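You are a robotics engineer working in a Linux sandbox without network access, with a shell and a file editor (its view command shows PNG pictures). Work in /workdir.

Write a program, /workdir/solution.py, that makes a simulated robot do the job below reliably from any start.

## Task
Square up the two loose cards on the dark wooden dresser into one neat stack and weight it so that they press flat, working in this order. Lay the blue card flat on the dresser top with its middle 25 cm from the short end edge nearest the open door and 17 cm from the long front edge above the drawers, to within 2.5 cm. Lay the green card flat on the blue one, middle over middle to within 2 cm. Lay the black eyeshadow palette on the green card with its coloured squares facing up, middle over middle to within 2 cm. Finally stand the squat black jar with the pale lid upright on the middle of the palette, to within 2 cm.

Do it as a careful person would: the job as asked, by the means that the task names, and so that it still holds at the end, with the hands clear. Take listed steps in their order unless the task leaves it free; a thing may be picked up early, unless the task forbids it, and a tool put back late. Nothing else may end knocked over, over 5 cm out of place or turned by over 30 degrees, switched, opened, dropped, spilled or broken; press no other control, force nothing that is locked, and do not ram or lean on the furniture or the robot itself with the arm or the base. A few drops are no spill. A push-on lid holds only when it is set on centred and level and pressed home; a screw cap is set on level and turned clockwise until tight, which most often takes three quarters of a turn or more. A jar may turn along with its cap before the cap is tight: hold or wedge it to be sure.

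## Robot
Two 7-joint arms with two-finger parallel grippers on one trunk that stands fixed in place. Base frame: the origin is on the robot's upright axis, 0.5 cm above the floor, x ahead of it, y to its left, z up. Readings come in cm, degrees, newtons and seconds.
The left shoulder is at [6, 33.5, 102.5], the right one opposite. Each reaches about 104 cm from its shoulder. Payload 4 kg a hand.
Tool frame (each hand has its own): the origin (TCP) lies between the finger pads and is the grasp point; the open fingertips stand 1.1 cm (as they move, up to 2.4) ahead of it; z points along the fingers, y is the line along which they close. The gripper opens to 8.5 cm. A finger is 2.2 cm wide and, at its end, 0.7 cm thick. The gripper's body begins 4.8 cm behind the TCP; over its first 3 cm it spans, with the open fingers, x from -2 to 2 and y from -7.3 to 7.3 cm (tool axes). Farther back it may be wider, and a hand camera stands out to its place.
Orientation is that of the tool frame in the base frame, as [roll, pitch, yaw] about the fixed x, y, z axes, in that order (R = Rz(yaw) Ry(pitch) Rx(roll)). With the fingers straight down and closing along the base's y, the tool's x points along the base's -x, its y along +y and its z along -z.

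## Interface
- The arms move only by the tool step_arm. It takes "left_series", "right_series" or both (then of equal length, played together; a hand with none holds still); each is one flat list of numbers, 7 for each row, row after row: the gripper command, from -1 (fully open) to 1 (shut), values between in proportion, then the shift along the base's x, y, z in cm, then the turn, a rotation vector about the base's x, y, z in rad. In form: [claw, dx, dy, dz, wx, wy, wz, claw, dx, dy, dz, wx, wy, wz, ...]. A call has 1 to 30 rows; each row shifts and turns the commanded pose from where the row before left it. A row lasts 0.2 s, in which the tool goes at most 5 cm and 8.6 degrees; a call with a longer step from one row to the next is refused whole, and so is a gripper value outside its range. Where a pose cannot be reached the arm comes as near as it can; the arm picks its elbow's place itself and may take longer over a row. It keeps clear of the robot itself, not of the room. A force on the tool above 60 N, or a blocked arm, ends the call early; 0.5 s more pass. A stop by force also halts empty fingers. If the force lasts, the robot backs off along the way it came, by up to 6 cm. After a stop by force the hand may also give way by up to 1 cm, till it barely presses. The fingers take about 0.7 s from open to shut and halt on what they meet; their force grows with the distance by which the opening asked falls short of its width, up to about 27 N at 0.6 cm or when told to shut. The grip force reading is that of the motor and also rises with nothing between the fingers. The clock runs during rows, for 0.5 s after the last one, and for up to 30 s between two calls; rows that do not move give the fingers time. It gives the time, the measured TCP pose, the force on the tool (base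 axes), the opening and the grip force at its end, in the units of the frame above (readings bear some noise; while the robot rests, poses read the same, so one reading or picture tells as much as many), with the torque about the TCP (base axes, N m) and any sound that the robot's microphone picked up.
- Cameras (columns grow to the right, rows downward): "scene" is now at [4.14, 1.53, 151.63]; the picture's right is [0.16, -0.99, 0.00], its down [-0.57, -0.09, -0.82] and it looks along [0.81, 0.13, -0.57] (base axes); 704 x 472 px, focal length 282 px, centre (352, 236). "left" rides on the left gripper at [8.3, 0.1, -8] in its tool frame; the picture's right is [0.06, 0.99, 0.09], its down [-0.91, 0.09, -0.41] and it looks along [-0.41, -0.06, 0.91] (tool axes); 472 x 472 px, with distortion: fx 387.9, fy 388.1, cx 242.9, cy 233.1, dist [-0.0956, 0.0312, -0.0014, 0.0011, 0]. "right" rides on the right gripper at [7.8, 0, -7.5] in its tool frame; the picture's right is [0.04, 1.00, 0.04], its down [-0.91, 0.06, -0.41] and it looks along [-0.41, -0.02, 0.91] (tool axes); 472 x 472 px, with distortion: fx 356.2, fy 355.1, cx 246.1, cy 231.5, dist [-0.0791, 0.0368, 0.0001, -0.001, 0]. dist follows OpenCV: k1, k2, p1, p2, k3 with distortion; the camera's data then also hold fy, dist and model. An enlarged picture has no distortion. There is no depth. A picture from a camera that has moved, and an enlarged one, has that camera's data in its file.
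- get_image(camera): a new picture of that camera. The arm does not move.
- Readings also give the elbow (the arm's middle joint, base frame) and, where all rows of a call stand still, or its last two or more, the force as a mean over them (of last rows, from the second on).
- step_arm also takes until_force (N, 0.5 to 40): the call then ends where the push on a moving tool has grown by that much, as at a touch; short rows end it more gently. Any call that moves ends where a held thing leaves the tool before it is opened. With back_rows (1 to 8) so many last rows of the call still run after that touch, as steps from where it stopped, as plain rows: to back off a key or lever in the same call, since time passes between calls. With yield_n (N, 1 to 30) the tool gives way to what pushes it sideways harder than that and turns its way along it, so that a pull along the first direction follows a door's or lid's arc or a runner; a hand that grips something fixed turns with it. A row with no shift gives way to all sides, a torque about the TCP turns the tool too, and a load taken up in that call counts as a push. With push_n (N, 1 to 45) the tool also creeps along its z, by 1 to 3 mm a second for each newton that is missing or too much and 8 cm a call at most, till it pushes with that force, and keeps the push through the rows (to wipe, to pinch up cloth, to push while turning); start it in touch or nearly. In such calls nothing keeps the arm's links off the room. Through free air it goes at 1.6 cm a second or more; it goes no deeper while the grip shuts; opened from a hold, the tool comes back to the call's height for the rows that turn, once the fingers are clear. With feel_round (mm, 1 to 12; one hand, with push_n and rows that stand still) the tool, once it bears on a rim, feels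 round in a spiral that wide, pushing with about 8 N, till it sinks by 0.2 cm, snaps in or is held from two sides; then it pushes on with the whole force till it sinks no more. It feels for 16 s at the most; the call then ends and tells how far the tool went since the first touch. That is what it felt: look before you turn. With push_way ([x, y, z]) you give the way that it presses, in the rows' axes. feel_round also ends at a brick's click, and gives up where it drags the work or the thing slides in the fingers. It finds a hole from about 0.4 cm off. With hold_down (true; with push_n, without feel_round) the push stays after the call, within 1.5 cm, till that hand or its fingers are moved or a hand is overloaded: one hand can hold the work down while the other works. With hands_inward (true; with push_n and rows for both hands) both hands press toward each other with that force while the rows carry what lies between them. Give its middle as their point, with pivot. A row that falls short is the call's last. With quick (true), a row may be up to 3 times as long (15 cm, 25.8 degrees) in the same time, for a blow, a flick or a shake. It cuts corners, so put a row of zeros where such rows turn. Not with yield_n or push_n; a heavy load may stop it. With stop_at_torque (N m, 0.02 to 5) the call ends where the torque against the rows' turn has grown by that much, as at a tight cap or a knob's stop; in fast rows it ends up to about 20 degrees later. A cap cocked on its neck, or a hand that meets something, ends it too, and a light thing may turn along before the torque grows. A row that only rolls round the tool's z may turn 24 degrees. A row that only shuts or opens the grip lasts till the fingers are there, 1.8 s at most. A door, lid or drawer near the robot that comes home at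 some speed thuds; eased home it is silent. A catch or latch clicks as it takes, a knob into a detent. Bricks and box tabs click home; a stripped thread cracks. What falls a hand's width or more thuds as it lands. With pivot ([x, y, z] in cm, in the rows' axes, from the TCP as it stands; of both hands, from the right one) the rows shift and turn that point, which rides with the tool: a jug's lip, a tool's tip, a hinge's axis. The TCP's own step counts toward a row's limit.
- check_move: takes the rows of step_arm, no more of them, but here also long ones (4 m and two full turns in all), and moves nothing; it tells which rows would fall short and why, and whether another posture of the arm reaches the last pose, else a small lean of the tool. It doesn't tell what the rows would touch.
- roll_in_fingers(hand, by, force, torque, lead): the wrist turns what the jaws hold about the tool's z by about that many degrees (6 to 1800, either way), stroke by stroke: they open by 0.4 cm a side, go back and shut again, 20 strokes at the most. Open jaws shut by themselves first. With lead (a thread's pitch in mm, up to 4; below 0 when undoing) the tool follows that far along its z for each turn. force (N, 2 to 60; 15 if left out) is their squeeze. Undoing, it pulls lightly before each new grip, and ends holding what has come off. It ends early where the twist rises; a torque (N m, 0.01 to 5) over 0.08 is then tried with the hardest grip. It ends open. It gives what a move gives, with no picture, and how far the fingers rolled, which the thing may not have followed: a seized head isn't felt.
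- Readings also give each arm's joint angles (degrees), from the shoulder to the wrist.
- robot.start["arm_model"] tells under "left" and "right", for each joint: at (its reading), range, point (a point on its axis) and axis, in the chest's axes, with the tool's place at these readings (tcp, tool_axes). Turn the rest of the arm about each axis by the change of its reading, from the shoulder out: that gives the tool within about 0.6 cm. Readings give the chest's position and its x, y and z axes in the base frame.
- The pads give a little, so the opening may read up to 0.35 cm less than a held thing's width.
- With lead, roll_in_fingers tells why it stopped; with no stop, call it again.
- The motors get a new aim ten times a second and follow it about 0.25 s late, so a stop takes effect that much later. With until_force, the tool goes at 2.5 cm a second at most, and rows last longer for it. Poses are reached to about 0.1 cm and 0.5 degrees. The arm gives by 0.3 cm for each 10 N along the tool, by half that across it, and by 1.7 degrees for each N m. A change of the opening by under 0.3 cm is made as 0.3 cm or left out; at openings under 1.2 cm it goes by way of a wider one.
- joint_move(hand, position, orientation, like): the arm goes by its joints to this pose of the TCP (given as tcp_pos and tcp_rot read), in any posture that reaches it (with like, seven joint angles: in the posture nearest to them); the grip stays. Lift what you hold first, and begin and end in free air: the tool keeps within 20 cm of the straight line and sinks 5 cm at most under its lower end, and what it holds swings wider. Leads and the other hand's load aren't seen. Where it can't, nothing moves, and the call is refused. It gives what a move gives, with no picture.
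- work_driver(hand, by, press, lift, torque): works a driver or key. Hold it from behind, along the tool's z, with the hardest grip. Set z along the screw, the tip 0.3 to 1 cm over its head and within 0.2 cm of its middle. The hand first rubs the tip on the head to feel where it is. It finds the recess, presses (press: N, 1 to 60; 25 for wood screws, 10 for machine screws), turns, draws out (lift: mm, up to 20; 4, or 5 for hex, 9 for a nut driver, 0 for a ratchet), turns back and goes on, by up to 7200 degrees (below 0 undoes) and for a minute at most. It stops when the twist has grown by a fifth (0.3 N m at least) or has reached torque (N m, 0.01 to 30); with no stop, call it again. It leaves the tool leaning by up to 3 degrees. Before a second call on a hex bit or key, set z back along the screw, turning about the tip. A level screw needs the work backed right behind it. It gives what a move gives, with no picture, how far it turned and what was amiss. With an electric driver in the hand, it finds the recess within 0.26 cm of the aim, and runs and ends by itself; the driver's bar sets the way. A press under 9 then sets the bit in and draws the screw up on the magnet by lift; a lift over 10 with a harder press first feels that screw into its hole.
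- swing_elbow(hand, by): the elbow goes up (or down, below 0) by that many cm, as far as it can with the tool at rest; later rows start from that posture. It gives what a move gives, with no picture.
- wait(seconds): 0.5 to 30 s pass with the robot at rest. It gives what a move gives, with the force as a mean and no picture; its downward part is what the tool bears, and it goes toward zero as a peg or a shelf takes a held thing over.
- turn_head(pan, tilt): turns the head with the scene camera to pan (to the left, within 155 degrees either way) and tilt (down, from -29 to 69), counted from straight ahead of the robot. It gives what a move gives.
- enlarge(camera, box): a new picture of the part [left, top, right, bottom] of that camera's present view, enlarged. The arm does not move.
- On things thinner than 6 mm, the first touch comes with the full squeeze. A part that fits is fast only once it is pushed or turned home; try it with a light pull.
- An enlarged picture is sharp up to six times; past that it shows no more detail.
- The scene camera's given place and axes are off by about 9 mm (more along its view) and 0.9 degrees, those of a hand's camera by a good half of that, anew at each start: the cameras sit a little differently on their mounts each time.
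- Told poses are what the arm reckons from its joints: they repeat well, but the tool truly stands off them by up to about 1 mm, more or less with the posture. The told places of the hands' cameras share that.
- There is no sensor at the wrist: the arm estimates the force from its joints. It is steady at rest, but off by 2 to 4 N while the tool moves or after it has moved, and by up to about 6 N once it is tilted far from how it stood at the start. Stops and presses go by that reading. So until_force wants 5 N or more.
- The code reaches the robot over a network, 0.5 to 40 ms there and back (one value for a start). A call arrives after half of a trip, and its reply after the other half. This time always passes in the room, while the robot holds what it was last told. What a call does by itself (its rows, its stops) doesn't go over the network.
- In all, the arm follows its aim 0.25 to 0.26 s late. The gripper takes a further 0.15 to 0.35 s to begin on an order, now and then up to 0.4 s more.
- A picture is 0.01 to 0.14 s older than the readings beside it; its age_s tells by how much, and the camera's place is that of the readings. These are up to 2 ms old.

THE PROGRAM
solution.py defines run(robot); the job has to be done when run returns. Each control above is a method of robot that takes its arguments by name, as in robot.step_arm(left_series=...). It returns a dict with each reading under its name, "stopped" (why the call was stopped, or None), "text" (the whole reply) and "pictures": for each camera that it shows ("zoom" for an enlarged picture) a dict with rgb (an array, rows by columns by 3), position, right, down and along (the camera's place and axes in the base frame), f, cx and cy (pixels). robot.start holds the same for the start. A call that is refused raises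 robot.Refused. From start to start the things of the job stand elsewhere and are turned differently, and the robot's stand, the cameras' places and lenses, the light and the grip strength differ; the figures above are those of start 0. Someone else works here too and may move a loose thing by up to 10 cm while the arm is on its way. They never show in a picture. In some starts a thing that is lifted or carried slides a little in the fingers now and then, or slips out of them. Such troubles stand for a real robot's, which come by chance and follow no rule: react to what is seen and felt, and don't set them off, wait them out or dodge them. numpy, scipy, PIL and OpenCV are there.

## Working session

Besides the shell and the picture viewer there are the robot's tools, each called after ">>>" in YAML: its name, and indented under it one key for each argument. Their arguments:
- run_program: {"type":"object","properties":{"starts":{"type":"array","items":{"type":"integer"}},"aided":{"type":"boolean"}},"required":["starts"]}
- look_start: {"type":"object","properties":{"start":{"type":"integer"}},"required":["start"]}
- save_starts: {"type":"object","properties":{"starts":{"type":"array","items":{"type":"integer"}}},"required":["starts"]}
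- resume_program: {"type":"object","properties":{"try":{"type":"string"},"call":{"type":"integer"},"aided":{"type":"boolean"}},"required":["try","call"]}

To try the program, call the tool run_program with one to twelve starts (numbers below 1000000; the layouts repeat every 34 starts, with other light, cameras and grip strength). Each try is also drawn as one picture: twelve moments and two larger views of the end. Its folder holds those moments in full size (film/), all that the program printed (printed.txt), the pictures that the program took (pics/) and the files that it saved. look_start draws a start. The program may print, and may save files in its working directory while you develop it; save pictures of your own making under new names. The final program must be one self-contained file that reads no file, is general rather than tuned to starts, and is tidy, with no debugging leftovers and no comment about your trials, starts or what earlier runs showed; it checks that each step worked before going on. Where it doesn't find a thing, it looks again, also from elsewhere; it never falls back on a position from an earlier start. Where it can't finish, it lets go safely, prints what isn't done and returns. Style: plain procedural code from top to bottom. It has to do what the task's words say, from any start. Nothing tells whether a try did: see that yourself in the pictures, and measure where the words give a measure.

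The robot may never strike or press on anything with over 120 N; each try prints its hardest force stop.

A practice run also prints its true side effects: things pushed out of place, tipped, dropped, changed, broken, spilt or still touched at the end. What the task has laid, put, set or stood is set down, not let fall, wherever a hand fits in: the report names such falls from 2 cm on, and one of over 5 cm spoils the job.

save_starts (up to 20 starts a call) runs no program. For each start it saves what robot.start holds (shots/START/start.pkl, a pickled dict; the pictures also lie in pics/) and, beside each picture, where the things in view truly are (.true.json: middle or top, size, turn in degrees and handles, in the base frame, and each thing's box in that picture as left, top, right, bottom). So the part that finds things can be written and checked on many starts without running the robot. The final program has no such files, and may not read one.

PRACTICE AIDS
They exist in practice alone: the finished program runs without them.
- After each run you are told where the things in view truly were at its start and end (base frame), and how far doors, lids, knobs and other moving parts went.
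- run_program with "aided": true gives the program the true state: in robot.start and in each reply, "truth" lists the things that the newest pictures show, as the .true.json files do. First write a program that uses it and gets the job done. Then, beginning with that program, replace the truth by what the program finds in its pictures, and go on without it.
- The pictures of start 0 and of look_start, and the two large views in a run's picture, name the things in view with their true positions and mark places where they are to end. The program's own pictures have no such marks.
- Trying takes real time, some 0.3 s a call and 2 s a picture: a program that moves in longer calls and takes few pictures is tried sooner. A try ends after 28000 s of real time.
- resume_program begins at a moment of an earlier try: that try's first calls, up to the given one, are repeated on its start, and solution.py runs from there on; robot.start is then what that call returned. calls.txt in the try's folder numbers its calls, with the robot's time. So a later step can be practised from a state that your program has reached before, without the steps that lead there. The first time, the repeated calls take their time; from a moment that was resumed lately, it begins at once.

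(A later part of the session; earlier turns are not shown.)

View /workdir/v/m0.png

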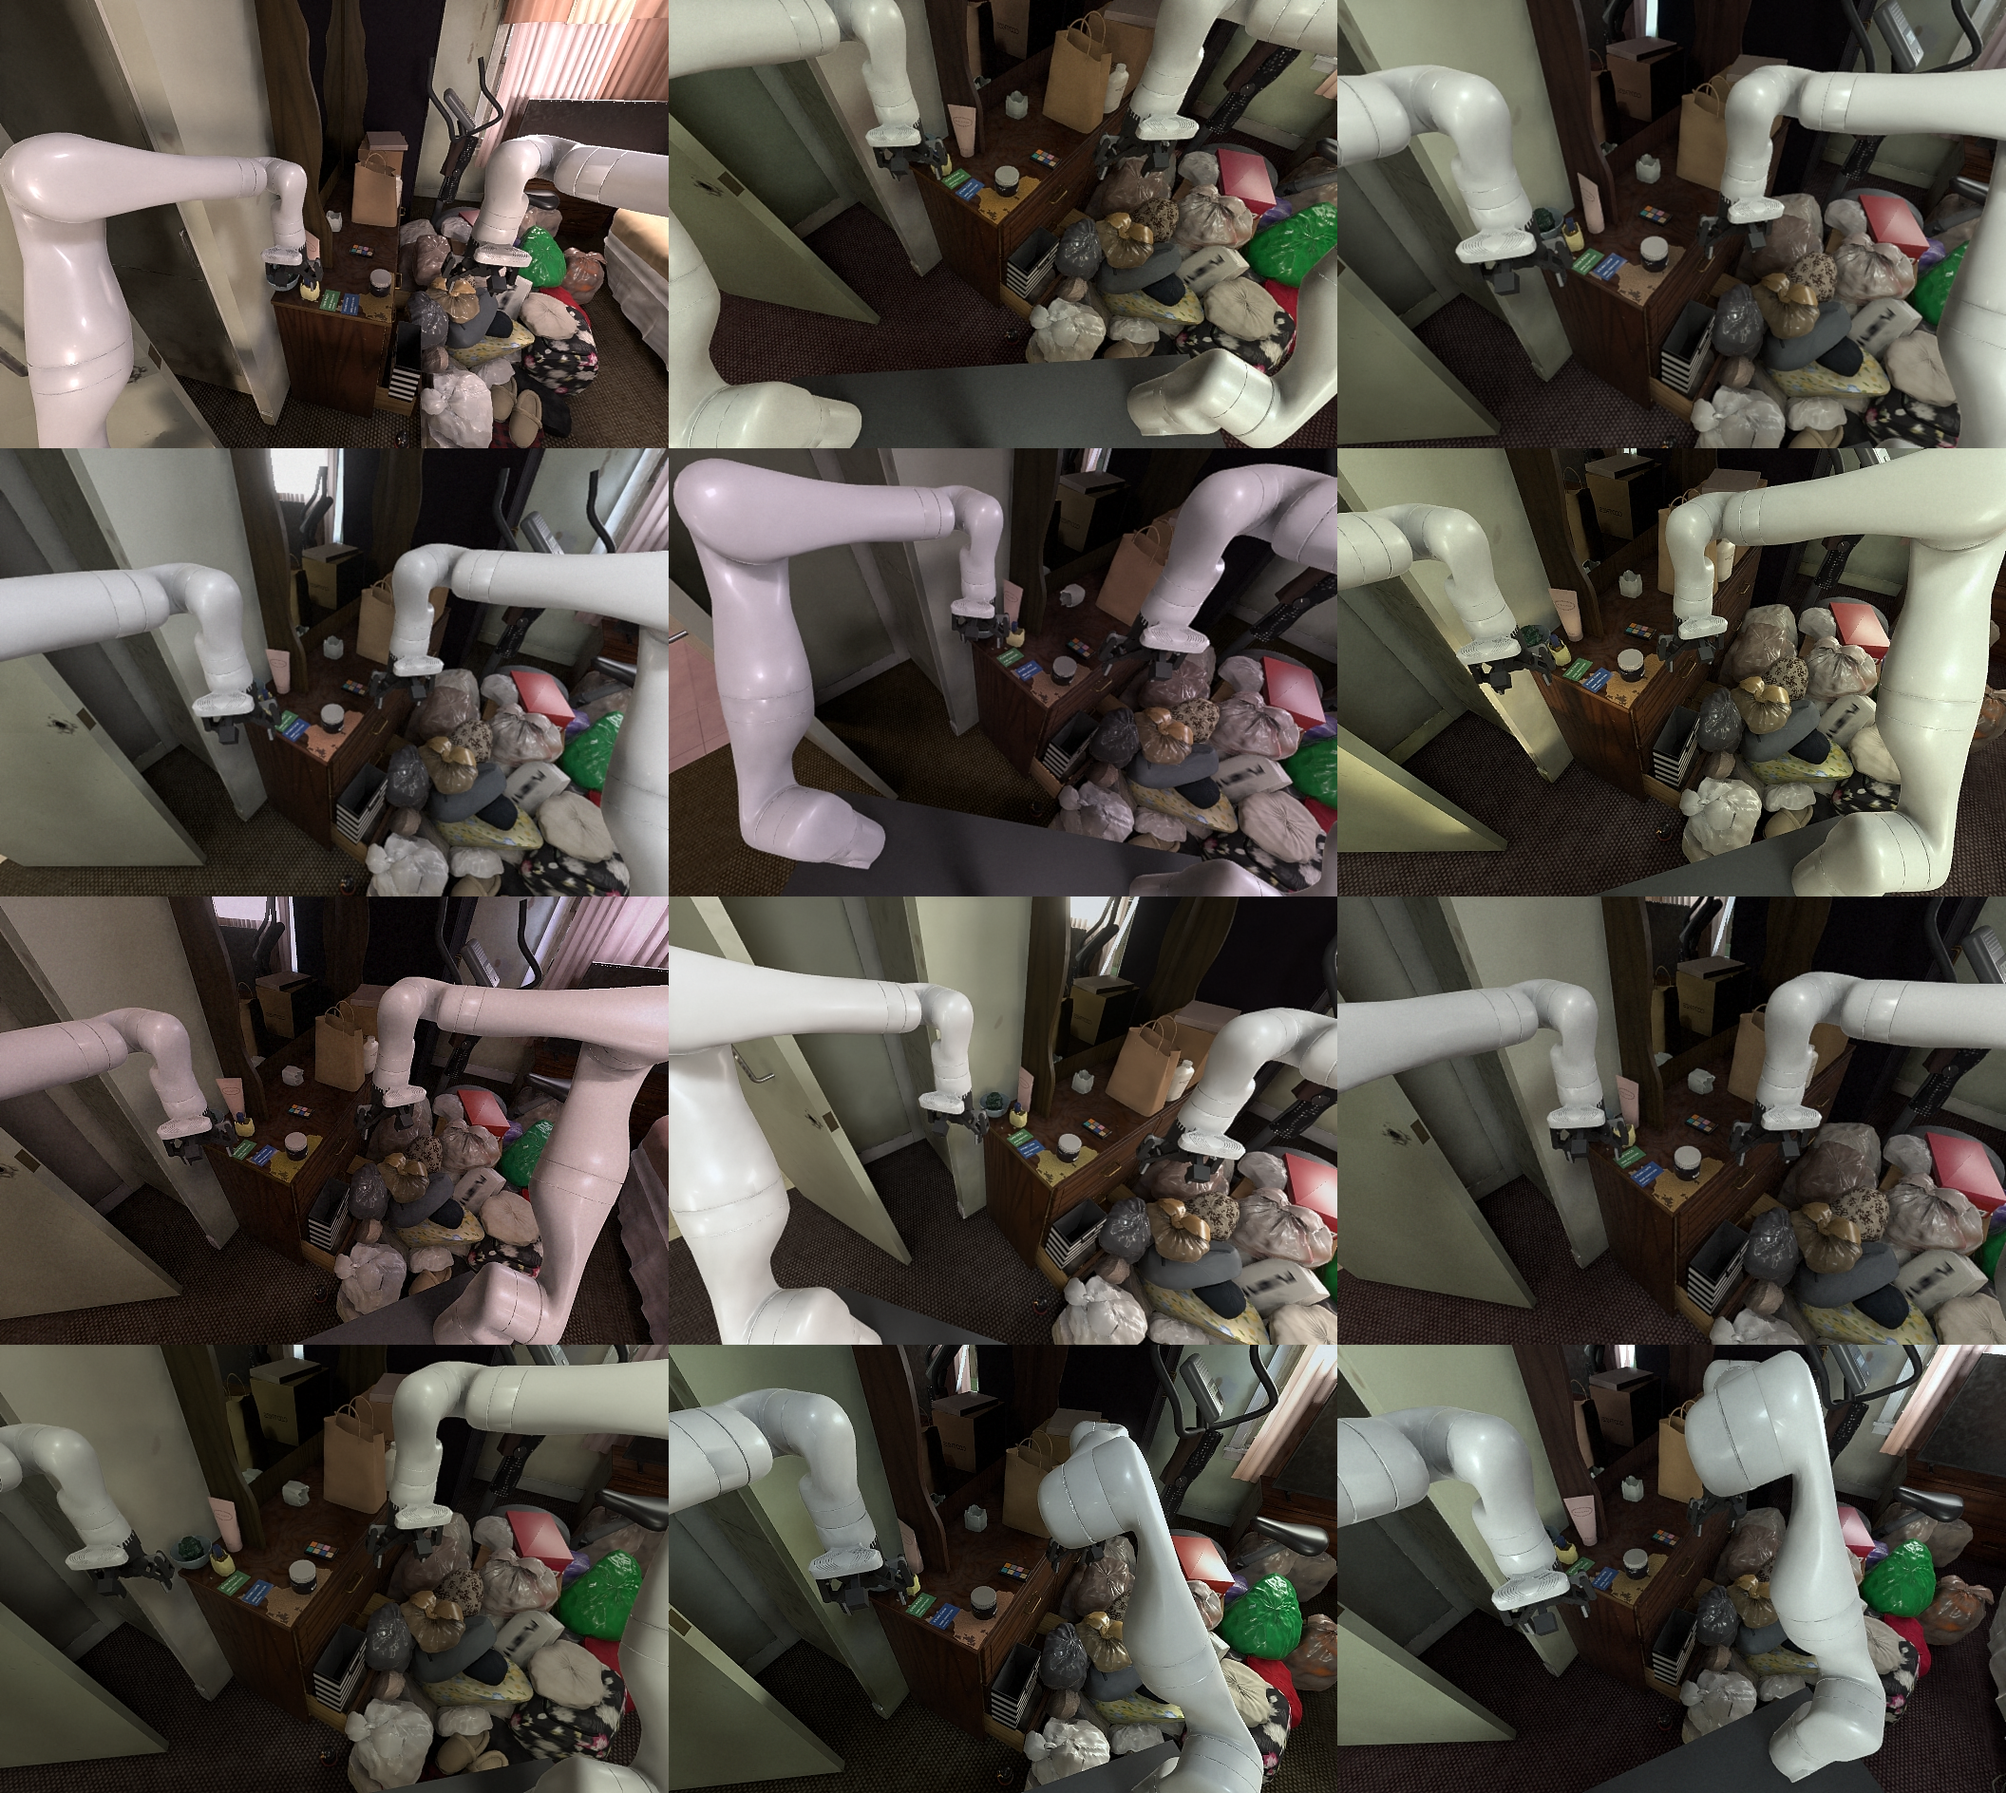

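```bash
cd /workdir; cat > solution.py <<'E'
import numpy as np, time, pickle
from scipy.spatial.transform import Rotation as Rot
def pose(r,h): return np.array(r[h+'_tcp_pos']), Rot.from_euler('xyz',r[h+'_tcp_rot'],degrees=True).as_matrix()
def go(robot,r,h,p,R,claw=-1):
    p0,R0=pose(r,h); w=Rot.from_matrix(R@R0.T).as_rotvec(); d=np.array(p)-p0
    n=int(max(np.linalg.norm(d)/4,np.degrees(np.linalg.norm(w))/8))+1
    t=time.time()
    r=robot.step_arm(**{h+'_series':[float(x) for x in [claw,*(d/n),*(w/n)]]*n})
    print(time.time()-t, r['stopped'], pose(r,h)[0], list(r['pictures']))
    return r
def tool(az,tilt):
    return (Rot.from_euler('z',az,degrees=True)*Rot.from_euler('y',-tilt,degrees=True)).as_matrix()@np.diag([-1.,1,-1])
def run(robot):
    r=robot.start
    print(r.get('truth'))
    print([a for a in dir(robot) if not a.startswith('_')])
    r=robot.turn_head(pan=0,tilt=45); print(r['text'],list(r['pictures']), r.keys())
    r=go(robot,r,'left',[45,30,105],tool(0,0))
    print(r['text'])
    z=robot.enlarge(camera='scene',box=[252,166,452,300]); print(z['text'],{k:(v if k!='rgb' else v.shape) for k,v in z['pictures']['zoom'].items()})
    z=robot.enlarge(camera='scene',box=[300,220,400,320]); print({k:(v if k!='rgb' else v.shape) for k,v in z['pictures']['zoom'].items()})
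    r=go(robot,r,'right',[70,-8,105],tool(0,0))
    robot.get_image(camera='right')
    z=robot.enlarge(camera='right',box=[0,0,472,472]); print({k:(v if k!='rgb' else v.shape) for k,v in z['pictures']['zoom'].items()})
    c=robot.check_move(right_series=[-1,30,0,-20,0,0,0]); print(c)
    c=robot.check_move(right_series=[-1,3,0,-2,0,0,0]); print(c)
    r=go(robot,r,'right',[70,-8,105],tool(40,0),1)
    robot.get_image(camera='right')
    r=go(robot,r,'right',[55,-5,112],tool(90,90),1)
    z=robot.enlarge(camera='scene',box=[320,120,560,280])
    r=go(robot,r,'right',[55,-5,112],tool(90,90)@Rot.from_euler('z',-50,degrees=True).as_matrix(),1)
    z=robot.enlarge(camera='scene',box=[320,120,560,280])
    r=go(robot,r,'right',[55,-5,112],tool(90,90)@Rot.from_euler('z',40,degrees=True).as_matrix(),1)
    z=robot.enlarge(camera='scene',box=[320,120,560,280])
E
```

```text
(no output)
```

>>> run_program:
  starts: [1]
  aided: true

```text
start 1: the program ran to its end; ended at 19 s after 17 calls; force stops 0; side effects: none; picture: runs/004_start1/film.png
truly, at the start (base frame, cm): expired card middle [68.8, 5.9, 78.1], turned -130.0 degrees; expired card middle [73.9, 10.8, 78.1], turned -138.0 degrees; eyeshadow palette middle [81.1, -20.4, 78.7], turned -129.0 degrees; body butter jar middle [67.9, -5.9, 81.5], turned -118.0 degrees; lid middle [67.9, -5.9, 84.5], turned -118.0 degrees; lipstick middle [78.6, 16.4, 82.7], turned -103.0 degrees; lipstick pouch middle [78.3, 15.7, 81.0], turned -103.0 degrees; body lotion tube middle [86.8, 7.2, 87.3], turned -106.0 degrees; shower cap middle [85.5, 22.8, 82.7], turned -133.0 degrees; hair tint bowl middle [85.8, 22.9, 80.9], turned -133.0 degrees
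truly, at the end (base frame, cm): expired card middle [68.8, 5.9, 78.1], turned -130.0 degrees; expired card middle [73.9, 10.8, 78.1], turned -138.0 degrees; eyeshadow palette middle [81.1, -20.4, 78.7], turned -129.0 degrees; body butter jar middle [67.9, -5.9, 81.5], turned -118.0 degrees; lid middle [67.9, -5.9, 84.5], turned -118.0 degrees; lipstick middle [78.6, 16.4, 82.7], turned -103.0 degrees; body lotion tube middle [86.8, 7.2, 87.3], turned -106.0 degrees; lipstick pouch middle [78.3, 15.7, 81.0], turned -103.0 degrees
centre': [86.8, 7.2, 87.3], 'size': [9.2, 5.0, 18.5], 'yaw': -106.0, 'tilt': 0, 'foot_top_z': [78.1, 96.6]}, {'name': 'lipstick', 'centre': [78.6, 16.4, 82.7], 'size': [1.9, 1.9, 8.5], 'yaw': -103.0, 'tilt': 0, 'foot_top_z': [78.5, 87.0]}, {'name': 'lipstick pouch', 'centre': [78.3, 15.7, 81.0], 'size': [5.8, 4.6, 5.8], 'yaw': -103.0, 'tilt': 0, 'foot_top_z': [78.1, 83.9]}, {'name': 'shower cap', 'centre': [85.5, 22.8, 82.7], 'size': [7.2, 7.1, 8.5], 'yaw': -133.0, 'tilt': 0, 'foot_top_z': [78.5, 87.0]}], 'pictures': {}}
{'stopped': None, 'text': 'right hand would fall short: row 1 (row 1: joint 4 at its end (1 is at the shoulder); short by 3.3 cm and 0.0 degrees; no clear posture reaches the last pose from here; it does with the tool turned by [11.0, -11.0, 0.0] degrees about the base axes)', 'right hand would fall short': 'row 1 (row 1: joint 4 at its end (1 is at the shoulder); short by 3.3 cm and 0.0 degrees; no clear posture reaches the last pose from here; it does with the tool turned by [11.0, -11.0, 0.0] degrees about the base axes)', 'truth': [{'name': 'expired card', 'centre': [68.8, 5.9, 78.1], 'size': [5.4, 0.1, 8.6], 'yaw': -130.0, 'tilt': 90, 'foot_top_z': [78.1, 78.2]}, {'name': 'expired card', 'centre': [73.9, 10.8, 78.1], 'size':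 [5.4, 0.1, 8.6], 'yaw': -138.0, 'tilt': 90, 'foot_top_z': [78.1, 78.2]}, {'name': 'eyeshadow palette', 'centre': [81.1, -20.4, 78.7], 'size': [10.0, 6.0, 1.3], 'yaw': -129.0, 'tilt': 0, 'foot_top_z': [78.1, 79.4]}, {'name': 'body butter jar', 'centre': [67.9, -5.9, 81.5], 'size': [7.6, 7.6, 6.8], 'yaw': -118.0, 'tilt': 0, 'foot_top_z': [78.1, 84.9]}, {'name': 'lid', 'centre': [67.9, -5.9, 84.5], 'size': [7.3, 7.2, 1.4], 'yaw': -118.0, 'tilt': 0, 'foot_top_z': [83.8, 85.2]}, {'name': 'body lotion tube', 'centre': [86.8, 7.2, 87.3], 'size': [9.2, 5.0, 18.5], 'yaw': -106.0, 'tilt': 0, 'foot_top_z': [78.1, 96.6]}, {'name': 'lipstick', 'centre': [78.6, 16.4, 82.7], 'size': [1.9, 1.9, 8.5], 'yaw': -103.0, 'tilt': 0, 'foot_top_z': [78.5, 87.0]}, {'name': 'lipstick pouch', 'centre': [78.3, 15.7, 81.0], 'size': [5.8, 4.6, 5.8], 'yaw': -103.0, 'tilt': 0, 'foot_top_z': [78.1, 83.9]}, {'name': 'shower cap', 'centre': [85.5, 22.8, 82.7], 'size': [7.2, 7.1, 8.5], 'yaw': -133.0, 'tilt': 0, 'foot_top_z': [78.5, 87.0]}], 'pictures': {}}
7.735652923583984 None [ 67.58  -9.87 104.89] []
7.266510486602783 None [ 57.93  -6.27 110.31] []
1.2377285957336426 None [ 57.91  -6.26 110.32] []
2.515228748321533 None [ 55.02  -4.99 112.03] []
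```

```bash
cd /workdir; ls -R runs/004_start1; cut -c1-600 runs/004_start1/printed.txt; cut -c1-200 runs/004_start1/calls.txt
```

```text
runs/004_start1:
calls.txt
film
film.png
pics
printed.txt
solution.py

runs/004_start1/film:
00_0s.png
01_0s.png
02_6s.png
03_6s.png
04_6s.png
05_12s.png
06_12s.png
07_19s.png
08_19s.png
09_19s.png
10_19s.png
11_19s.png

runs/004_start1/pics:
000_left.json
000_left.png
000_right.json
000_right.png
000_scene.json
000_scene.png
003_zoom.json
003_zoom.png
004_zoom.json
004_zoom.png
007_right.json
007_right.png
008_zoom.json
008_zoom.png
013_right.json
013_right.png
015_zoom.json
015_zoom.png
017_zoom.json
017_zoom.png
020_zoom.json
020_zoom.png
[{'name': 'expired card', 'centre': [68.8, 5.9, 78.1], 'size': [5.4, 0.1, 8.6], 'yaw': -130.0, 'tilt': 90, 'foot_top_z': [78.1, 78.2]}, {'name': 'expired card', 'centre': [73.9, 10.8, 78.1], 'size': [5.4, 0.1, 8.6], 'yaw': -138.0, 'tilt': 90, 'foot_top_z': [78.1, 78.2]}, {'name': 'eyeshadow palette', 'centre': [81.1, -20.4, 78.7], 'size': [10.0, 6.0, 1.3], 'yaw': -129.0, 'tilt': 0, 'foot_top_z': [78.1, 79.4]}, {'name': 'body butter jar', 'centre': [67.9, -5.9, 81.5], 'size': [7.6, 7.6, 6.8], 'yaw': -118.0, 'tilt': 0, 'foot_top_z': [78.1, 84.9]}, {'name': 'lid', 'centre': [67.9, -5.9, 84.5], 's
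['Refused', 'start']
t: 1.1
left_tcp_pos: [52.09, 15.51, 101.54]
left_tcp_rot: [-180.0, 0.0, 180.0]
left_wrist_force: [0.0, 0.1, 0.0]
left_ft_torque: [-0.03, -0.01, 0.0]
left_width: 8.52
left_grasp_force: 0.0
left_joint angles: [-2.6, 32.0, -40.2, 76.5, 20.4, 78.7, 142.8]
left_elbow: [27.9, 34.7, 138.39]
right_tcp_pos: [46.08, -28.82, 105.71]
right_tcp_rot: [180.0, 0.0, -180.0]
right_wrist_force: [-0.5, 0.2, 0.0]
right_ft_torque: [-0.04, -0.04, -0.02]
right_width: 8.52
right_grasp_force: 0.0
right_joint angles: [-42.4, 33.8, -81.7, 87.8, 33.5, 87.3, 140.5]
right_elbow: [22.2, -49.2, 137.8]
chest position: [0.0, 0.0, 102.49]
chest axes: [[1.0, 0.0, 0.0], [0.0, 1.0, 0.0], [0.0, 0.0, 1.0]]
head pan, tilt: [0.0, 45.0] [] dict_keys(['stopped', 'text', 't', 'left_tcp_pos', 'left_tcp_rot', 'left_wrist_force', 'left_ft_torque', 'left_width', 'left_grasp_force', 'left_joint angles', 'left_elbow', 'right_tcp_pos', 'right_tcp_rot', 'right_wrist_force', 'right_ft_torque', 'right_width', 'right_grasp_force', 'right_joint angles', 'right_elbow', 'chest position', 'chest axes', 'head pan, tilt', 'truth', 'pictures'])
2.102278709411621 None [ 44.95  29.99 104.98] []
t: 2.7
left_tcp_pos: [44.95, 29.99, 104.98]
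left_tcp_rot: [-179.9, 0.2, -180.0]
left_wrist_force: [0.4, -0.5, 1.0]
left_ft_torque: [0.04, 0.08, 0.18]
left_width: 8.52
left_grasp_force: 0.0
left_joint angles: [-28.8, 16.2, -43.3, 91.5, 11.2, 76.6, 164.1]
left_elbow: [15.6, 39.09, 142.99]
right_tcp_pos: [46.09, -28.8, 105.71]
right_tcp_rot: [180.0, 0.0, -180.0]
right_wrist_force: [-0.9, 0.6, 0.5]
right_ft_torque: [-0.09, -0.06, 0.01]
right_width: 8.52
right_grasp_force: 0.1
right_joint angles: [-42.3, 33.8, -81.6, 87.7, 33.5, 87.3, 140.5]
right_elbow: [22.2, -49.2, 137.8]
left joints allow a turn about the tool's z of: [60.0, -350.0]
chest position: [0.0, 0.0, 102.49]
chest axes: [[1.0, 0.0001, 0.0], [-0.0001, 1.0, 0.0], [0.0, 0.0, 1.0]]
head pan, tilt: [0.0, 45.0]
3.52 times; it has an f, cx and cy of its own {'position': array([ 3.4200e+00, -1.0000e-02,  1.4998e+02]), 'right': array([-7.e-04, -1.e+00,  0.e+00]), 'down': array([-7.074e-01,  5.000e-04, -7.068e-01]), 'along': array([ 7.068e-01, -5.000e-04, -7.074e-01]), 'f': 1084.5, 'cx': 352.0, 'cy': 246.6, 'age_s': 0.082, 'rgb': (472, 704, 3)}
{'position': array([ 3.4200e+00, -1.0000e-02,  1.4998e+02]), 'right': array([-7.e-04, -1.e+00,  0.e+00]), 'down': array([-7.074e-01,  5.000e-04, -7.068e-01]), 'along': array([ 7.068e-01, -5.000e-04, -7.074e-01]), 'f': 1454.2, 'cx': 361.4, 'cy': 75.5, 'age_s': 0.092, 'rgb': (472, 704, 3)}
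3.6446542739868164 None [ 67.35 -10.27 105.02] []
{'position': array([ 59.23, -10.64, 113.11]), 'right': array([-0.0579,  0.9972, -0.0484]), 'down': array([0.8782, 0.074 , 0.4726]), 'along': array([ 0.4748, -0.0151, -0.88  ]), 'f': 302.8, 'cx': 231.0, 'cy': 249.9, 'age_s': 0.109, 'rgb': (472, 472, 3)}
{'stopped': None, 'text': 'right hand would fall short: row 1 (row 1: joint 4 at its end (1 is at the shoulder); short by 35.8 cm and 0.0 degrees; no clear posture reaches the last pose from here)', 'right hand would fall short': 'row 1 (row 1: joint 4 at its end (1 is at the shoulder); short by 35.8 cm and 0.0 degrees; no clear posture reaches the last pose from here)', 'truth': [{'name': 'expired card', 'centre': [68.8, 5.9, 78.1], 'size': [5.4, 0.1, 8.6], 'yaw': -130.0, 'tilt': 90, 'foot_top_z': [78.1, 78.2]}, {'name': 'expired card', 'centre': [73.9, 10.8, 78.1], 'size': [5.4, 0.1, 8.6], '
{'stopped': None, 'text': 'right hand would fall short: row 1 (row 1: joint 4 at its end (1 is at the shoulder); short by 3.3 cm and 0.0 degrees; no clear posture reaches the last pose from here; it does with the tool turned by [11.0, -11.0, 0.0] degrees about the base axes)', 'right hand would fall short': 'row 1 (row 1: joint 4 at its end (1 is at the shoulder); short by 3.3 cm and 0.0 degrees; no clear posture reaches the last pose from here; it does with the tool turned by [11.0, -11.0, 0.0] degrees about the base axes)', 'truth': [{'name': 'expired card', 'centre': [68.8, 5.9, 78.1], 'siz
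7.735652923583984 None [ 67.58  -9.87 104.89] []
7.266510486602783 None [ 57.93  -6.27 110.31] []
1.2377285957336426 None [ 57.91  -6.26 110.32] []
2.515228748321533 None [ 55.02  -4.99 112.03] []
1 1.1 s turn_head
2 2.7 s step_arm
3 2.7 s enlarge
4 2.7 s enlarge
5 5.5 s step_arm
6 5.6 s get_image
7 5.6 s enlarge
8 5.6 s check_move
9 5.6 s check_move
10 12.2 s step_arm
11 12.2 s get_image
12 16.3 s step_arm
13 16.3 s enlarge
14 17.0 s step_arm
15 17.0 s enlarge
16 18.6 s step_arm
17 18.6 s enlarge
```

View /workdir/runs/004_start1/film.png

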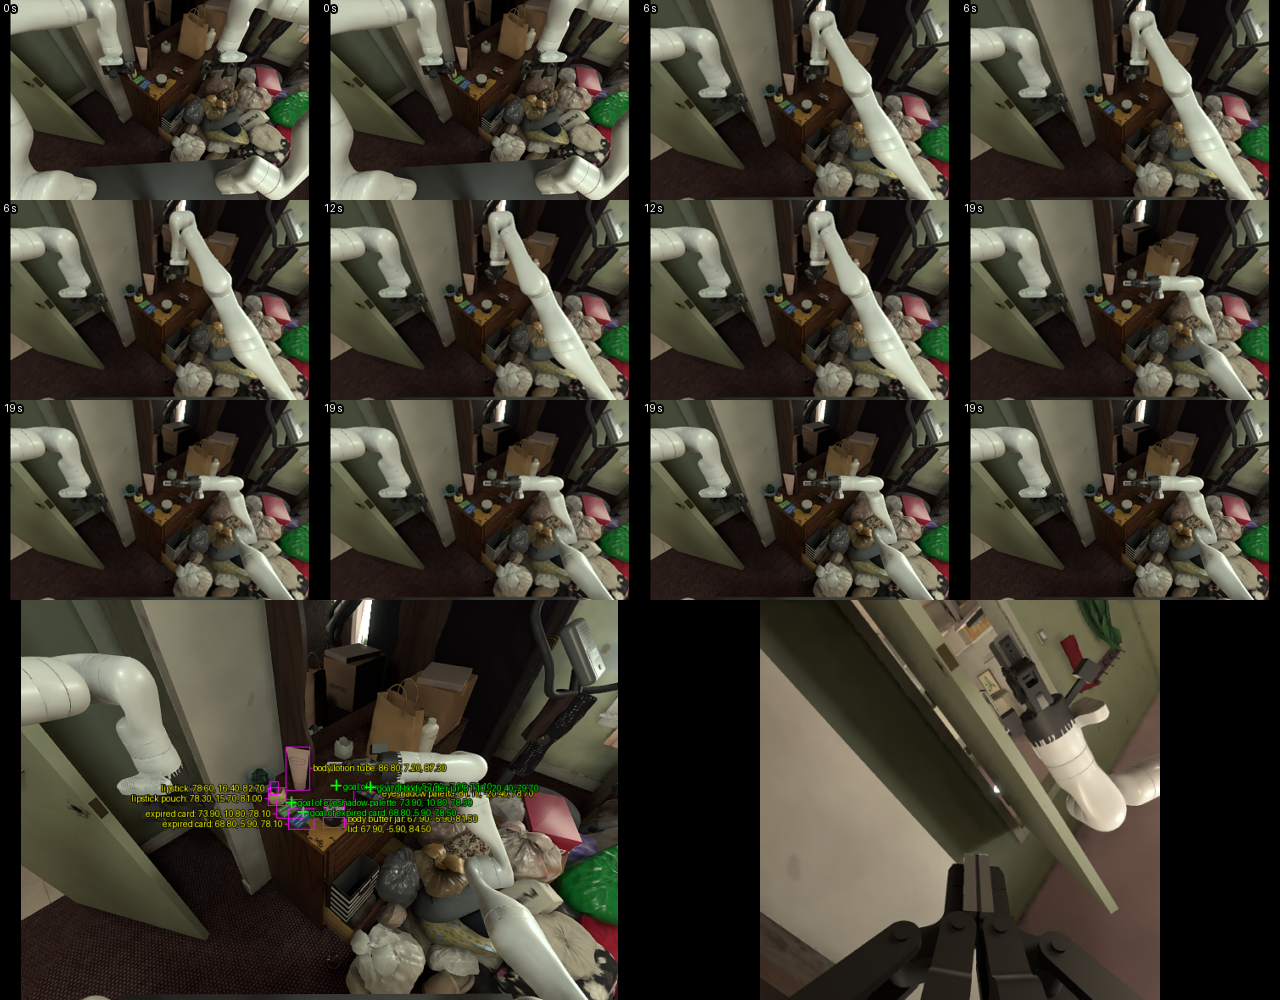

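```bash
cd /workdir; cat > mont.py <<'E'
import sys
from PIL import Image
def mont(files,out,cols=3,h=None):
    ims=[Image.open(f).convert('RGB') if isinstance(f,str) else Image.fromarray(f) for f in files]
    if h: ims=[i.resize((int(i.width*h/i.height),h)) for i in ims]
    w=max(i.width for i in ims); hh=max(i.height for i in ims)
    M=Image.new('RGB',(w*cols,hh*((len(ims)+cols-1)//cols)))
    for k,i in enumerate(ims): M.paste(i,(w*(k%cols),hh*(k//cols)))
    M.save(out)
if __name__=='__main__': mont(sys.argv[3:],sys.argv[1],int(sys.argv[2]))
E
P=runs/004_start1/pics; python3 mont.py v/a.png 2 $P/003_zoom.png $P/007_right.png $P/015_zoom.png $P/020_zoom.png
```

```text
(no output)
```

View /workdir/v/a.png

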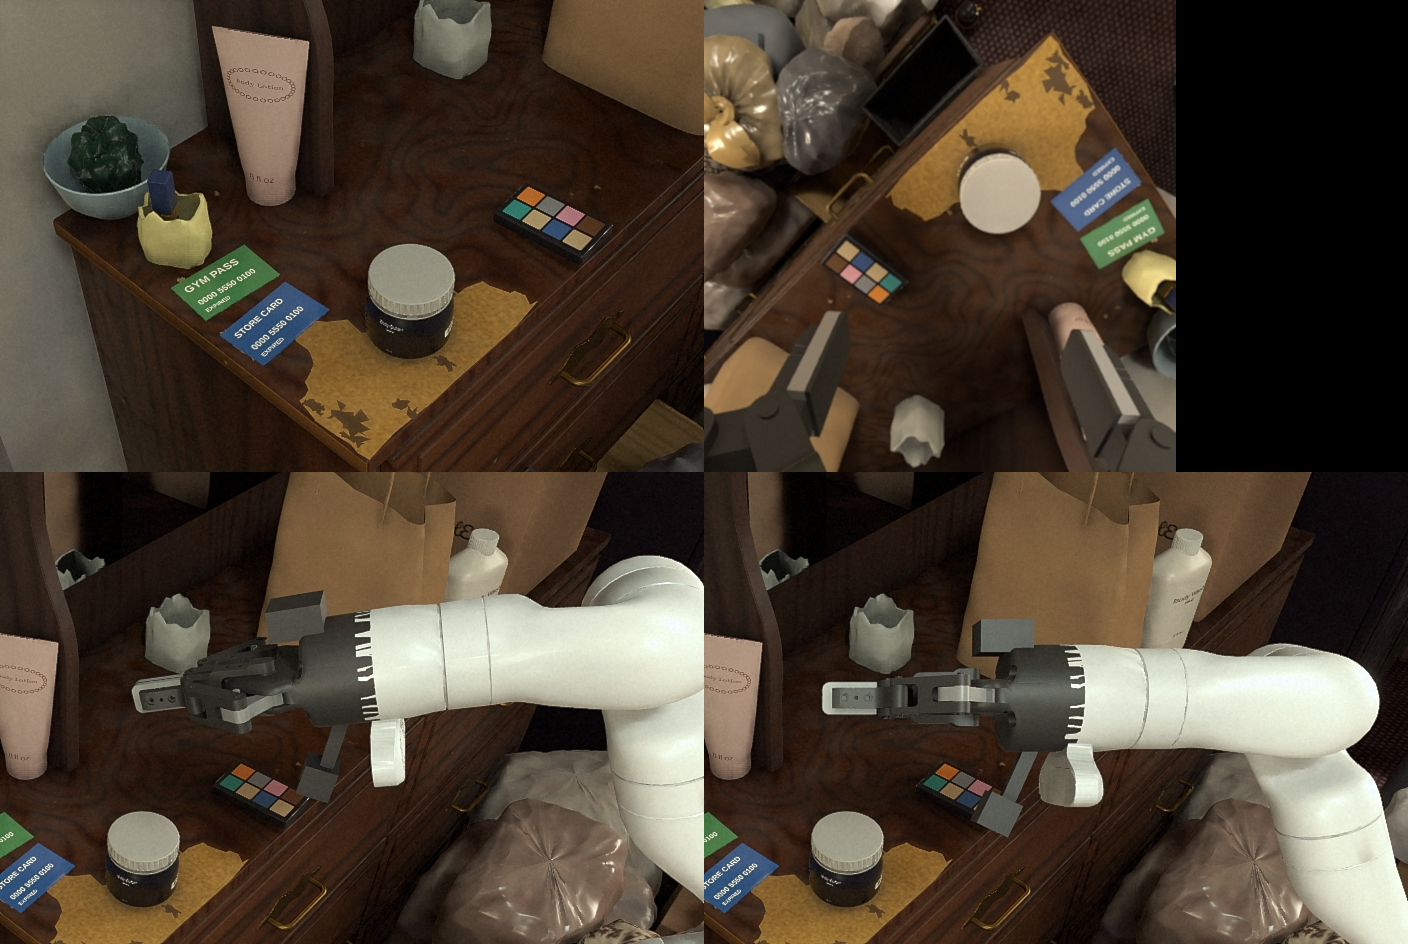

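```bash
cd /workdir; cat > dev.py <<'E'
import json,pickle,numpy as np,cv2
from PIL import Image
from mont import mont
def load(p):
    d=json.load(open(p+'.json')); d={k:(np.array(v) if isinstance(v,list) else v) for k,v in d.items()}
    d['rgb']=np.array(Image.open(p+'.png').convert('RGB')); return d
def project(c,P):
    d=np.asarray(P,float)-c['position']; z=d@c['along']; x=d@c['right']/z; y=d@c['down']/z
    if 'dist' in c:
        k1,k2,p1,p2,k3=c['dist']; r=x*x+y*y; g=1+k1*r+k2*r*r
        x,y=x*g+2*p1*x*y+p2*(r+2*x*x), y*g+p1*(r+2*y*y)+2*p2*x*y
    return np.stack([c['f']*x+c['cx'],c.get('fy',c['f'])*y+c['cy']],-1)
def rect(c,z,x0,x1,y0,y1,s=10):
    X,Y=np.meshgrid(np.arange(x0,x1,1/s),np.arange(y1,y0,-1/s))
    uv=project(c,np.stack([X,Y,X*0+z],-1)).astype(np.float32)-0.5
    return cv2.remap(c['rgb'],uv[...,0],uv[...,1],cv2.INTER_LINEAR)
def truth(s):
    th={}
    for c in ['scene','left','right']:
        for t in json.load(open(f'shots/{s}/pics/000_{c}.true.json'))['things']: th[(t['name'],tuple(t['centre']))]=t
    return list(th.values())
def gam(a,g=0.55): return (255*(a/255.)**g).astype(np.uint8)
E
python3 -c "
from dev import *
P='runs/004_start1/pics/'
mont([gam(rect(load(P+n),78.1,45,115,-40,35)) for n in ['003_zoom','008_zoom']],'v/a.png',2)
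"
```

```text
(no output)
```

View /workdir/v/a.png

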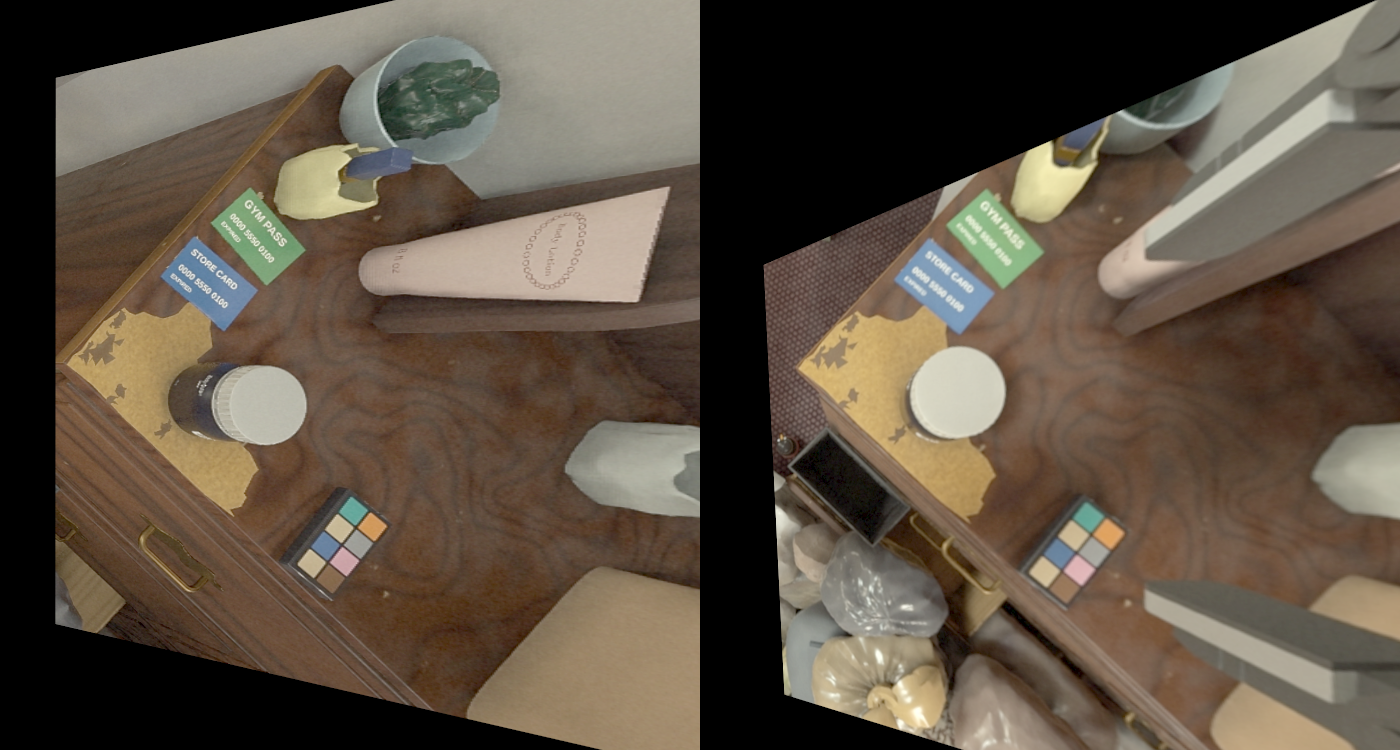

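>>> save_starts:
  starts: [34,35,36,68,69,102,1000,1001,5003,77777]

```text
shots/34: start.pkl, pics/000_scene.true.json, pics/000_right.true.json, pics/000_left.true.json
shots/35: start.pkl, pics/000_scene.true.json, pics/000_right.true.json, pics/000_left.true.json
shots/36: start.pkl, pics/000_scene.true.json, pics/000_right.true.json, pics/000_left.true.json
shots/68: start.pkl, pics/000_scene.true.json, pics/000_right.true.json, pics/000_left.true.json
shots/69: start.pkl, pics/000_scene.true.json, pics/000_right.true.json, pics/000_left.true.json
shots/102: start.pkl, pics/000_scene.true.json, pics/000_right.true.json, pics/000_left.true.json
shots/1000: start.pkl, pics/000_scene.true.json, pics/000_right.true.json, pics/000_left.true.json
shots/1001: start.pkl, pics/000_scene.true.json, pics/000_right.true.json, pics/000_left.true.json
shots/5003: start.pkl, pics/000_scene.true.json, pics/000_right.true.json, pics/000_left.true.json
shots/77777: start.pkl, pics/000_scene.true.json, pics/000_right.true.json, pics/000_left.true.json
```

```bash
cd /workdir; python3 -c "
from dev import *
for s in [0,34,68,102,1,35,69,1000,14,77777,77777%34]:
    d=pickle.load(open(f'shots/{s}/start.pkl','rb'))
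    print(s,d['left_tcp_pos'],[(t['centre'],t['size'][0]) for t in truth(s) if t['name'] in('expired card','eyeshadow palette','body butter jar')])
for s in range(34):
    d=pickle.load(open(f'shots/{s}/start.pkl','rb'))
    print(s,np.round(d['left_joint angles']).astype(int),np.round(d['right_joint angles']).astype(int), d['left_tcp_rot'][2],d['right_tcp_rot'][2])
"
```

```text
0 [50.23, 20.77, 98.74] [([63.4, 7.2, 77.5], 5.4), ([63.9, 14.5, 77.5], 5.4), ([91.3, 5.6, 78.1], 10.0), ([71.1, -2.3, 80.9], 7.6)]
34 [50.23, 20.74, 103.27] [([63.4, 7.2, 77.5], 5.4), ([63.9, 14.5, 77.5], 5.4), ([91.3, 5.6, 78.1], 10.0), ([71.1, -2.3, 80.9], 7.6)]
68 [45.35, 29.81, 105.52] [([63.4, 7.2, 77.5], 5.4), ([63.9, 14.5, 77.5], 5.4), ([91.3, 5.6, 78.1], 10.0), ([71.1, -2.3, 80.9], 7.6)]
102 [41.63, 19.56, 107.39] [([63.4, 7.2, 77.5], 5.4), ([63.9, 14.5, 77.5], 5.4), ([91.3, 5.6, 78.1], 10.0), ([71.1, -2.3, 80.9], 7.6)]
1 [52.08, 15.53, 101.54] [([68.8, 5.9, 78.1], 5.4), ([73.9, 10.8, 78.1], 5.4), ([81.1, -20.4, 78.7], 10.0), ([67.9, -5.9, 81.5], 7.6)]
35 [50.03, 21.12, 99.07] [([68.8, 5.9, 78.1], 5.4), ([73.9, 10.8, 78.1], 5.4), ([81.1, -20.4, 78.7], 10.0), ([67.9, -5.9, 81.5], 7.6)]
69 [52.83, 12.94, 100.94] [([68.8, 5.9, 78.1], 5.4), ([73.9, 10.8, 78.1], 5.4), ([81.1, -20.4, 78.7], 10.0), ([67.9, -5.9, 81.5], 7.6)]
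1000 [48.51, 24.53, 98.69] [([68.5, 10.4, 77.6], 5.4), ([72.2, 16.3, 77.6], 5.4), ([85.8, -10.6, 78.2], 10.0), ([67.9, -0.8, 80.9], 7.6)]
14 [51.59, 17.18, 101.16] [([68.5, 10.4, 77.6], 5.4), ([72.2, 16.3, 77.6], 5.4), ([85.8, -10.6, 78.2], 10.0), ([67.9, -0.8, 80.9], 7.6)]
77777 [44.95, 9.73, 106.21] [([71.0, -0.7, 78.3], 5.4), ([75.8, 5.6, 78.3], 5.4), ([89.8, -23.2, 78.9], 10.0), ([71.1, -11.5, 81.7], 7.6)]
19 [44.62, 10.9, 105.16] [([71.0, -0.7, 78.3], 5.4), ([75.8, 5.6, 78.3], 5.4), ([89.8, -23.2, 78.9], 10.0), ([71.1, -11.5, 81.7], 7.6)]
0 [ -2  26 -27  87  12  70 154] [-21  31 -59  80  26  84 143] 180.0 180.0
1 [ -3  32 -40  76  20  79 143] [-42  34 -82  88  34  87 140] -179.9 -180.0
2 [  3  22 -37  84  13  78 139] [-33  37 -75  90  36  81 135] 180.0 180.0
3 [ -2  20 -39  87  13  77 141] [-17  32 -58  79  27  83 140] -179.9 179.9
4 [  2  33 -36  76  19  77 142] [-26  17 -61  89  15  82 144] 180.0 180.0
5 [ -1  31 -36  79  18  76 145] [-14  33 -49  87  25  72 141] -179.9 180.0
6 [  3  35 -39  72  22  79 139] [-45  38 -87  92  38  87 137] 180.0 179.9
7 [-19  24 -44  88  17  74 153] [-24  32 -62  84  28  81 141] 180.0 180.0
8 [ 10  34 -29  70  16  79 143] [-29  35 -70  86  33  82 137] -180.0 179.9
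9 [-29  40 -54  81  33  76 153] [-22  33 -62  83  30  81 139] 179.8 -180.0
10 [ 10  21 -30  76  10  86 141] [  35   38   66   85  -35   80 -148] 180.0 179.9
11 [ 32  17 -14  87   4  76 133] [  37   32   66   85  -29   82 -150] -180.0 -180.0
12 [ -5  32 -45  74  22  82 142] [-28  32 -66  86  30  80 141] -179.9 180.0
13 [  8  35 -29  77  17  73 143] [  39   38   74   94  -37   77 -139] -179.9 -179.9
14 [ -6  31 -41  79  20  77 144] [ -2  30 -39  74  19  82 145] 180.0 180.0
15 [  8  35 -30  76  17  74 142] [-33  34 -75  84  33  86 138] -180.0 179.9
16 [  5  22 -35  80  12  82 140] [-47  40 -89  94  40  87 135] 179.9 179.9
17 [  2  22 -39  84  14  79 139] [-47  39 -89  94  39  87 136] -179.9 179.9
18 [-11  32 -49  81  24  78 141] [  28   43   64   78  -38   82 -146] -179.9 180.0
19 [  7  22 -34  81  13  80 139] [-34  38 -75  92  38  79 134] -180.0 179.9
20 [ 14  24 -28  80  11  78 138] [-51  36 -89  92  36  88 140] 180.0 180.0
21 [ -1  19 -39  84  12  81 142] [-30  30 -68  80  28  88 144] 180.0 179.9
22 [  9  34 -26  78  15  71 144] [  39   27   68   85  -24   85 -151] -180.0 -179.8
23 [-14  32 -48  88  24  71 143] [-18  26 -50  79  20  84 149] 179.9 180.0
24 [-16  27 -44  89  19  72 150] [-36  42 -67  84  38  80 147] 180.0 -180.0
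25 [ -1  18 -36  85  10  80 145] [-33  35 -63  91  32  74 145] 180.0 179.9
26 [  1  21 -37  86  13  78 141] [-24  38 -60  86  33  75 141] -180.0 180.0
27 [-10  21 -49  88  16  79 140] [-31  38 -71  81  36  86 142] -180.0 180.0
28 [ -3  32 -39  80  20  75 143] [-35  38 -76  91  37  81 135] -180.0 179.9
29 [  4  33 -35  73  18  79 142] [-39  34 -79  86  33  87 140] 180.0 179.9
30 [ 10  23 -31  82  12  79 139] [-44  40 -87  93  40  86 134] -180.0 179.9
31 [ -1  20 -40  82  13  83 141] [  36   35   62   85  -31   79 -152] 180.0 179.9
32 [ -2  34 -44  74  23  80 140] [  34   29   65   94  -27   74 -144] -180.0 -179.9
33 [ -1  31 -36  79  18  75 145] [-25  45 -62  74  39  82 146] 179.9 179.9
```

```bash
cd /workdir; cat > kin.py <<'E'
import pickle,numpy as np
from scipy.spatial.transform import Rotation as Rot
from scipy.optimize import least_squares
D=pickle.load(open('shots/1/start.pkl','rb')); CH=np.array(D['chest position'])
def fk(h,q):
    m=D['arm_model'][h]; R=np.eye(3); t=np.zeros(3); pts=[]
    for i in range(7):
        p=np.array(m['point'][i]); a=np.array(m['axis'][i]); pts.append(R@p+t+CH)
        Ri=Rot.from_rotvec(a*np.radians(q[i]-m['at'][i])).as_matrix()
        t=t+R@(p-Ri@p); R=R@Ri
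    return R@np.array(m['tcp'])+t+CH, R@np.array(m['tool_axes']).T, pts
def tool(az,tilt,roll=0):
    return Rot.from_euler('ZYZ',[az,180-tilt,180+roll],degrees=True).as_matrix()
def ik(h,p,R,q0,sw=0):
    def f(q):
        P,Q,pts=fk(h,q); s,e,w=pts[1],pts[3],pts[5]; n=np.cross([0,0,1],w-s); n/=np.linalg.norm(n); up=np.cross(w-s,n); up/=np.linalg.norm(up)
        return np.r_[P-p,30*Rot.from_matrix(Q@R.T).as_rotvec(),0.02*(np.degrees(np.arctan2((e-s)@n,(e-s)@up))-sw)]
    r=least_squares(f,q0); return r.x,r.cost
if __name__=='__main__':
    print(tool(0,20).round(2))
    q,c=ik('left',[38,28,110],tool(0,0,180),[0,20,0,90,0,70,170.],0); print(q.round(),c,fk('left',q)[2][3])
    q=[-20,30,-30,90,10,60,-20.]
    for p,a in [([52,-28,100],(10,15,0)),([69,6,80],(45,20,0)),([84,-7,80],(30,30,0)),([66,5,90],(20,30,0)),([62,8,88],(0,60,45)),([62,8,78],(-20,90,90)),([62,8,88],(0,60,90)),([82,-9,84],(35,45,90)),([66,5,90],(20,30,0)),([62,8,88],(0,60,-45)),([62,8,78],(-20,90,-90)),([62,8,88],(0,60,-90)),([82,-9,84],(35,45,-90))]:
        q,c=ik('right',np.array(p,float),tool(*a),q,-15); print(p,a,q.round(),round(c,3),fk('right',q)[2][3].round(),tool(*a)[:,0].round(1))
E
python3 kin.py
```

```text
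[[ 0.94  0.    0.34]
 [ 0.   -1.    0.  ]
 [ 0.34  0.   -0.94]]
[ 10.   2.   1.  95.  -0.  83. 171.] 1.8388811416446665e-25 [  7.22361637  33.33665986 144.55237658]
[52, -28, 100] (10, 15, 0) [-27.  18. -42. 101.  16.  51. -11.] 0.0 [ 17. -39. 143.] [1.  0.2 0.3]
[69, 6, 80] (45, 20, 0) [ 23.  61. -16.  59.  12.  43.   9.] 0.0 [ 40. -19. 123.] [0.7 0.7 0.3]
[84, -7, 80] (30, 30, 0) [ 11.  67. -15.  48.   9.  37.  12.] 0.0 [ 44. -26. 119.] [0.8 0.4 0.5]
[66, 5, 90] (20, 30, 0) [ 25.  45. -19.  77.  39.  35. -43.] 0.0 [ 33. -21. 132.] [0.8 0.3 0.5]
[62, 8, 88] (0, 60, 45) [  43.   52.  -18.   94.  106.   57. -181.] 0.0 [ 30. -11. 128.] [ 0.4 -0.7  0.6]
[62, 8, 78] (-20, 90, 90) [  56.   88.  -13.   62.  108.   94. -238.] 0.0 [ 30.   2. 104.] [-0.3 -0.9  0. ]
[62, 8, 88] (0, 60, 90) [  43.   52.  -18.   94.  106.   57. -226.] 0.0 [ 30. -11. 128.] [ 0. -1.  0.]
[82, -9, 84] (35, 45, 90) [   3.   58.  -17.   73.  150.  -11. -214.] 0.0 [ 41. -32. 125.] [ 0.6 -0.8  0. ]
[66, 5, 90] (20, 30, 0) [  25.   45.  -19.   77.  219.  -35. -223.] 0.0 [ 33. -21. 132.] [0.8 0.3 0.5]
[62, 8, 88] (0, 60, -45) [  43.   52.  -18.   94.  286.  -57. -271.] 0.0 [ 30. -11. 128.] [0.4 0.7 0.6]
[62, 8, 78] (-20, 90, -90) [  56.   88.  -12.   62.  288.  -94. -238.] 0.0 [ 30.   2. 104.] [ 0.3  0.9 -0. ]
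[62, 8, 88] (0, 60, -90) [  43.   52.  -18.   94.  286.  -57. -226.] 0.0 [ 30. -11. 128.] [-0.  1. -0.]
[82, -9, 84] (35, 45, -90) [   3.   58.  -17.   73.  329.   11. -213.] 0.0 [ 41. -32. 125.] [-0.6  0.8 -0. ]
```

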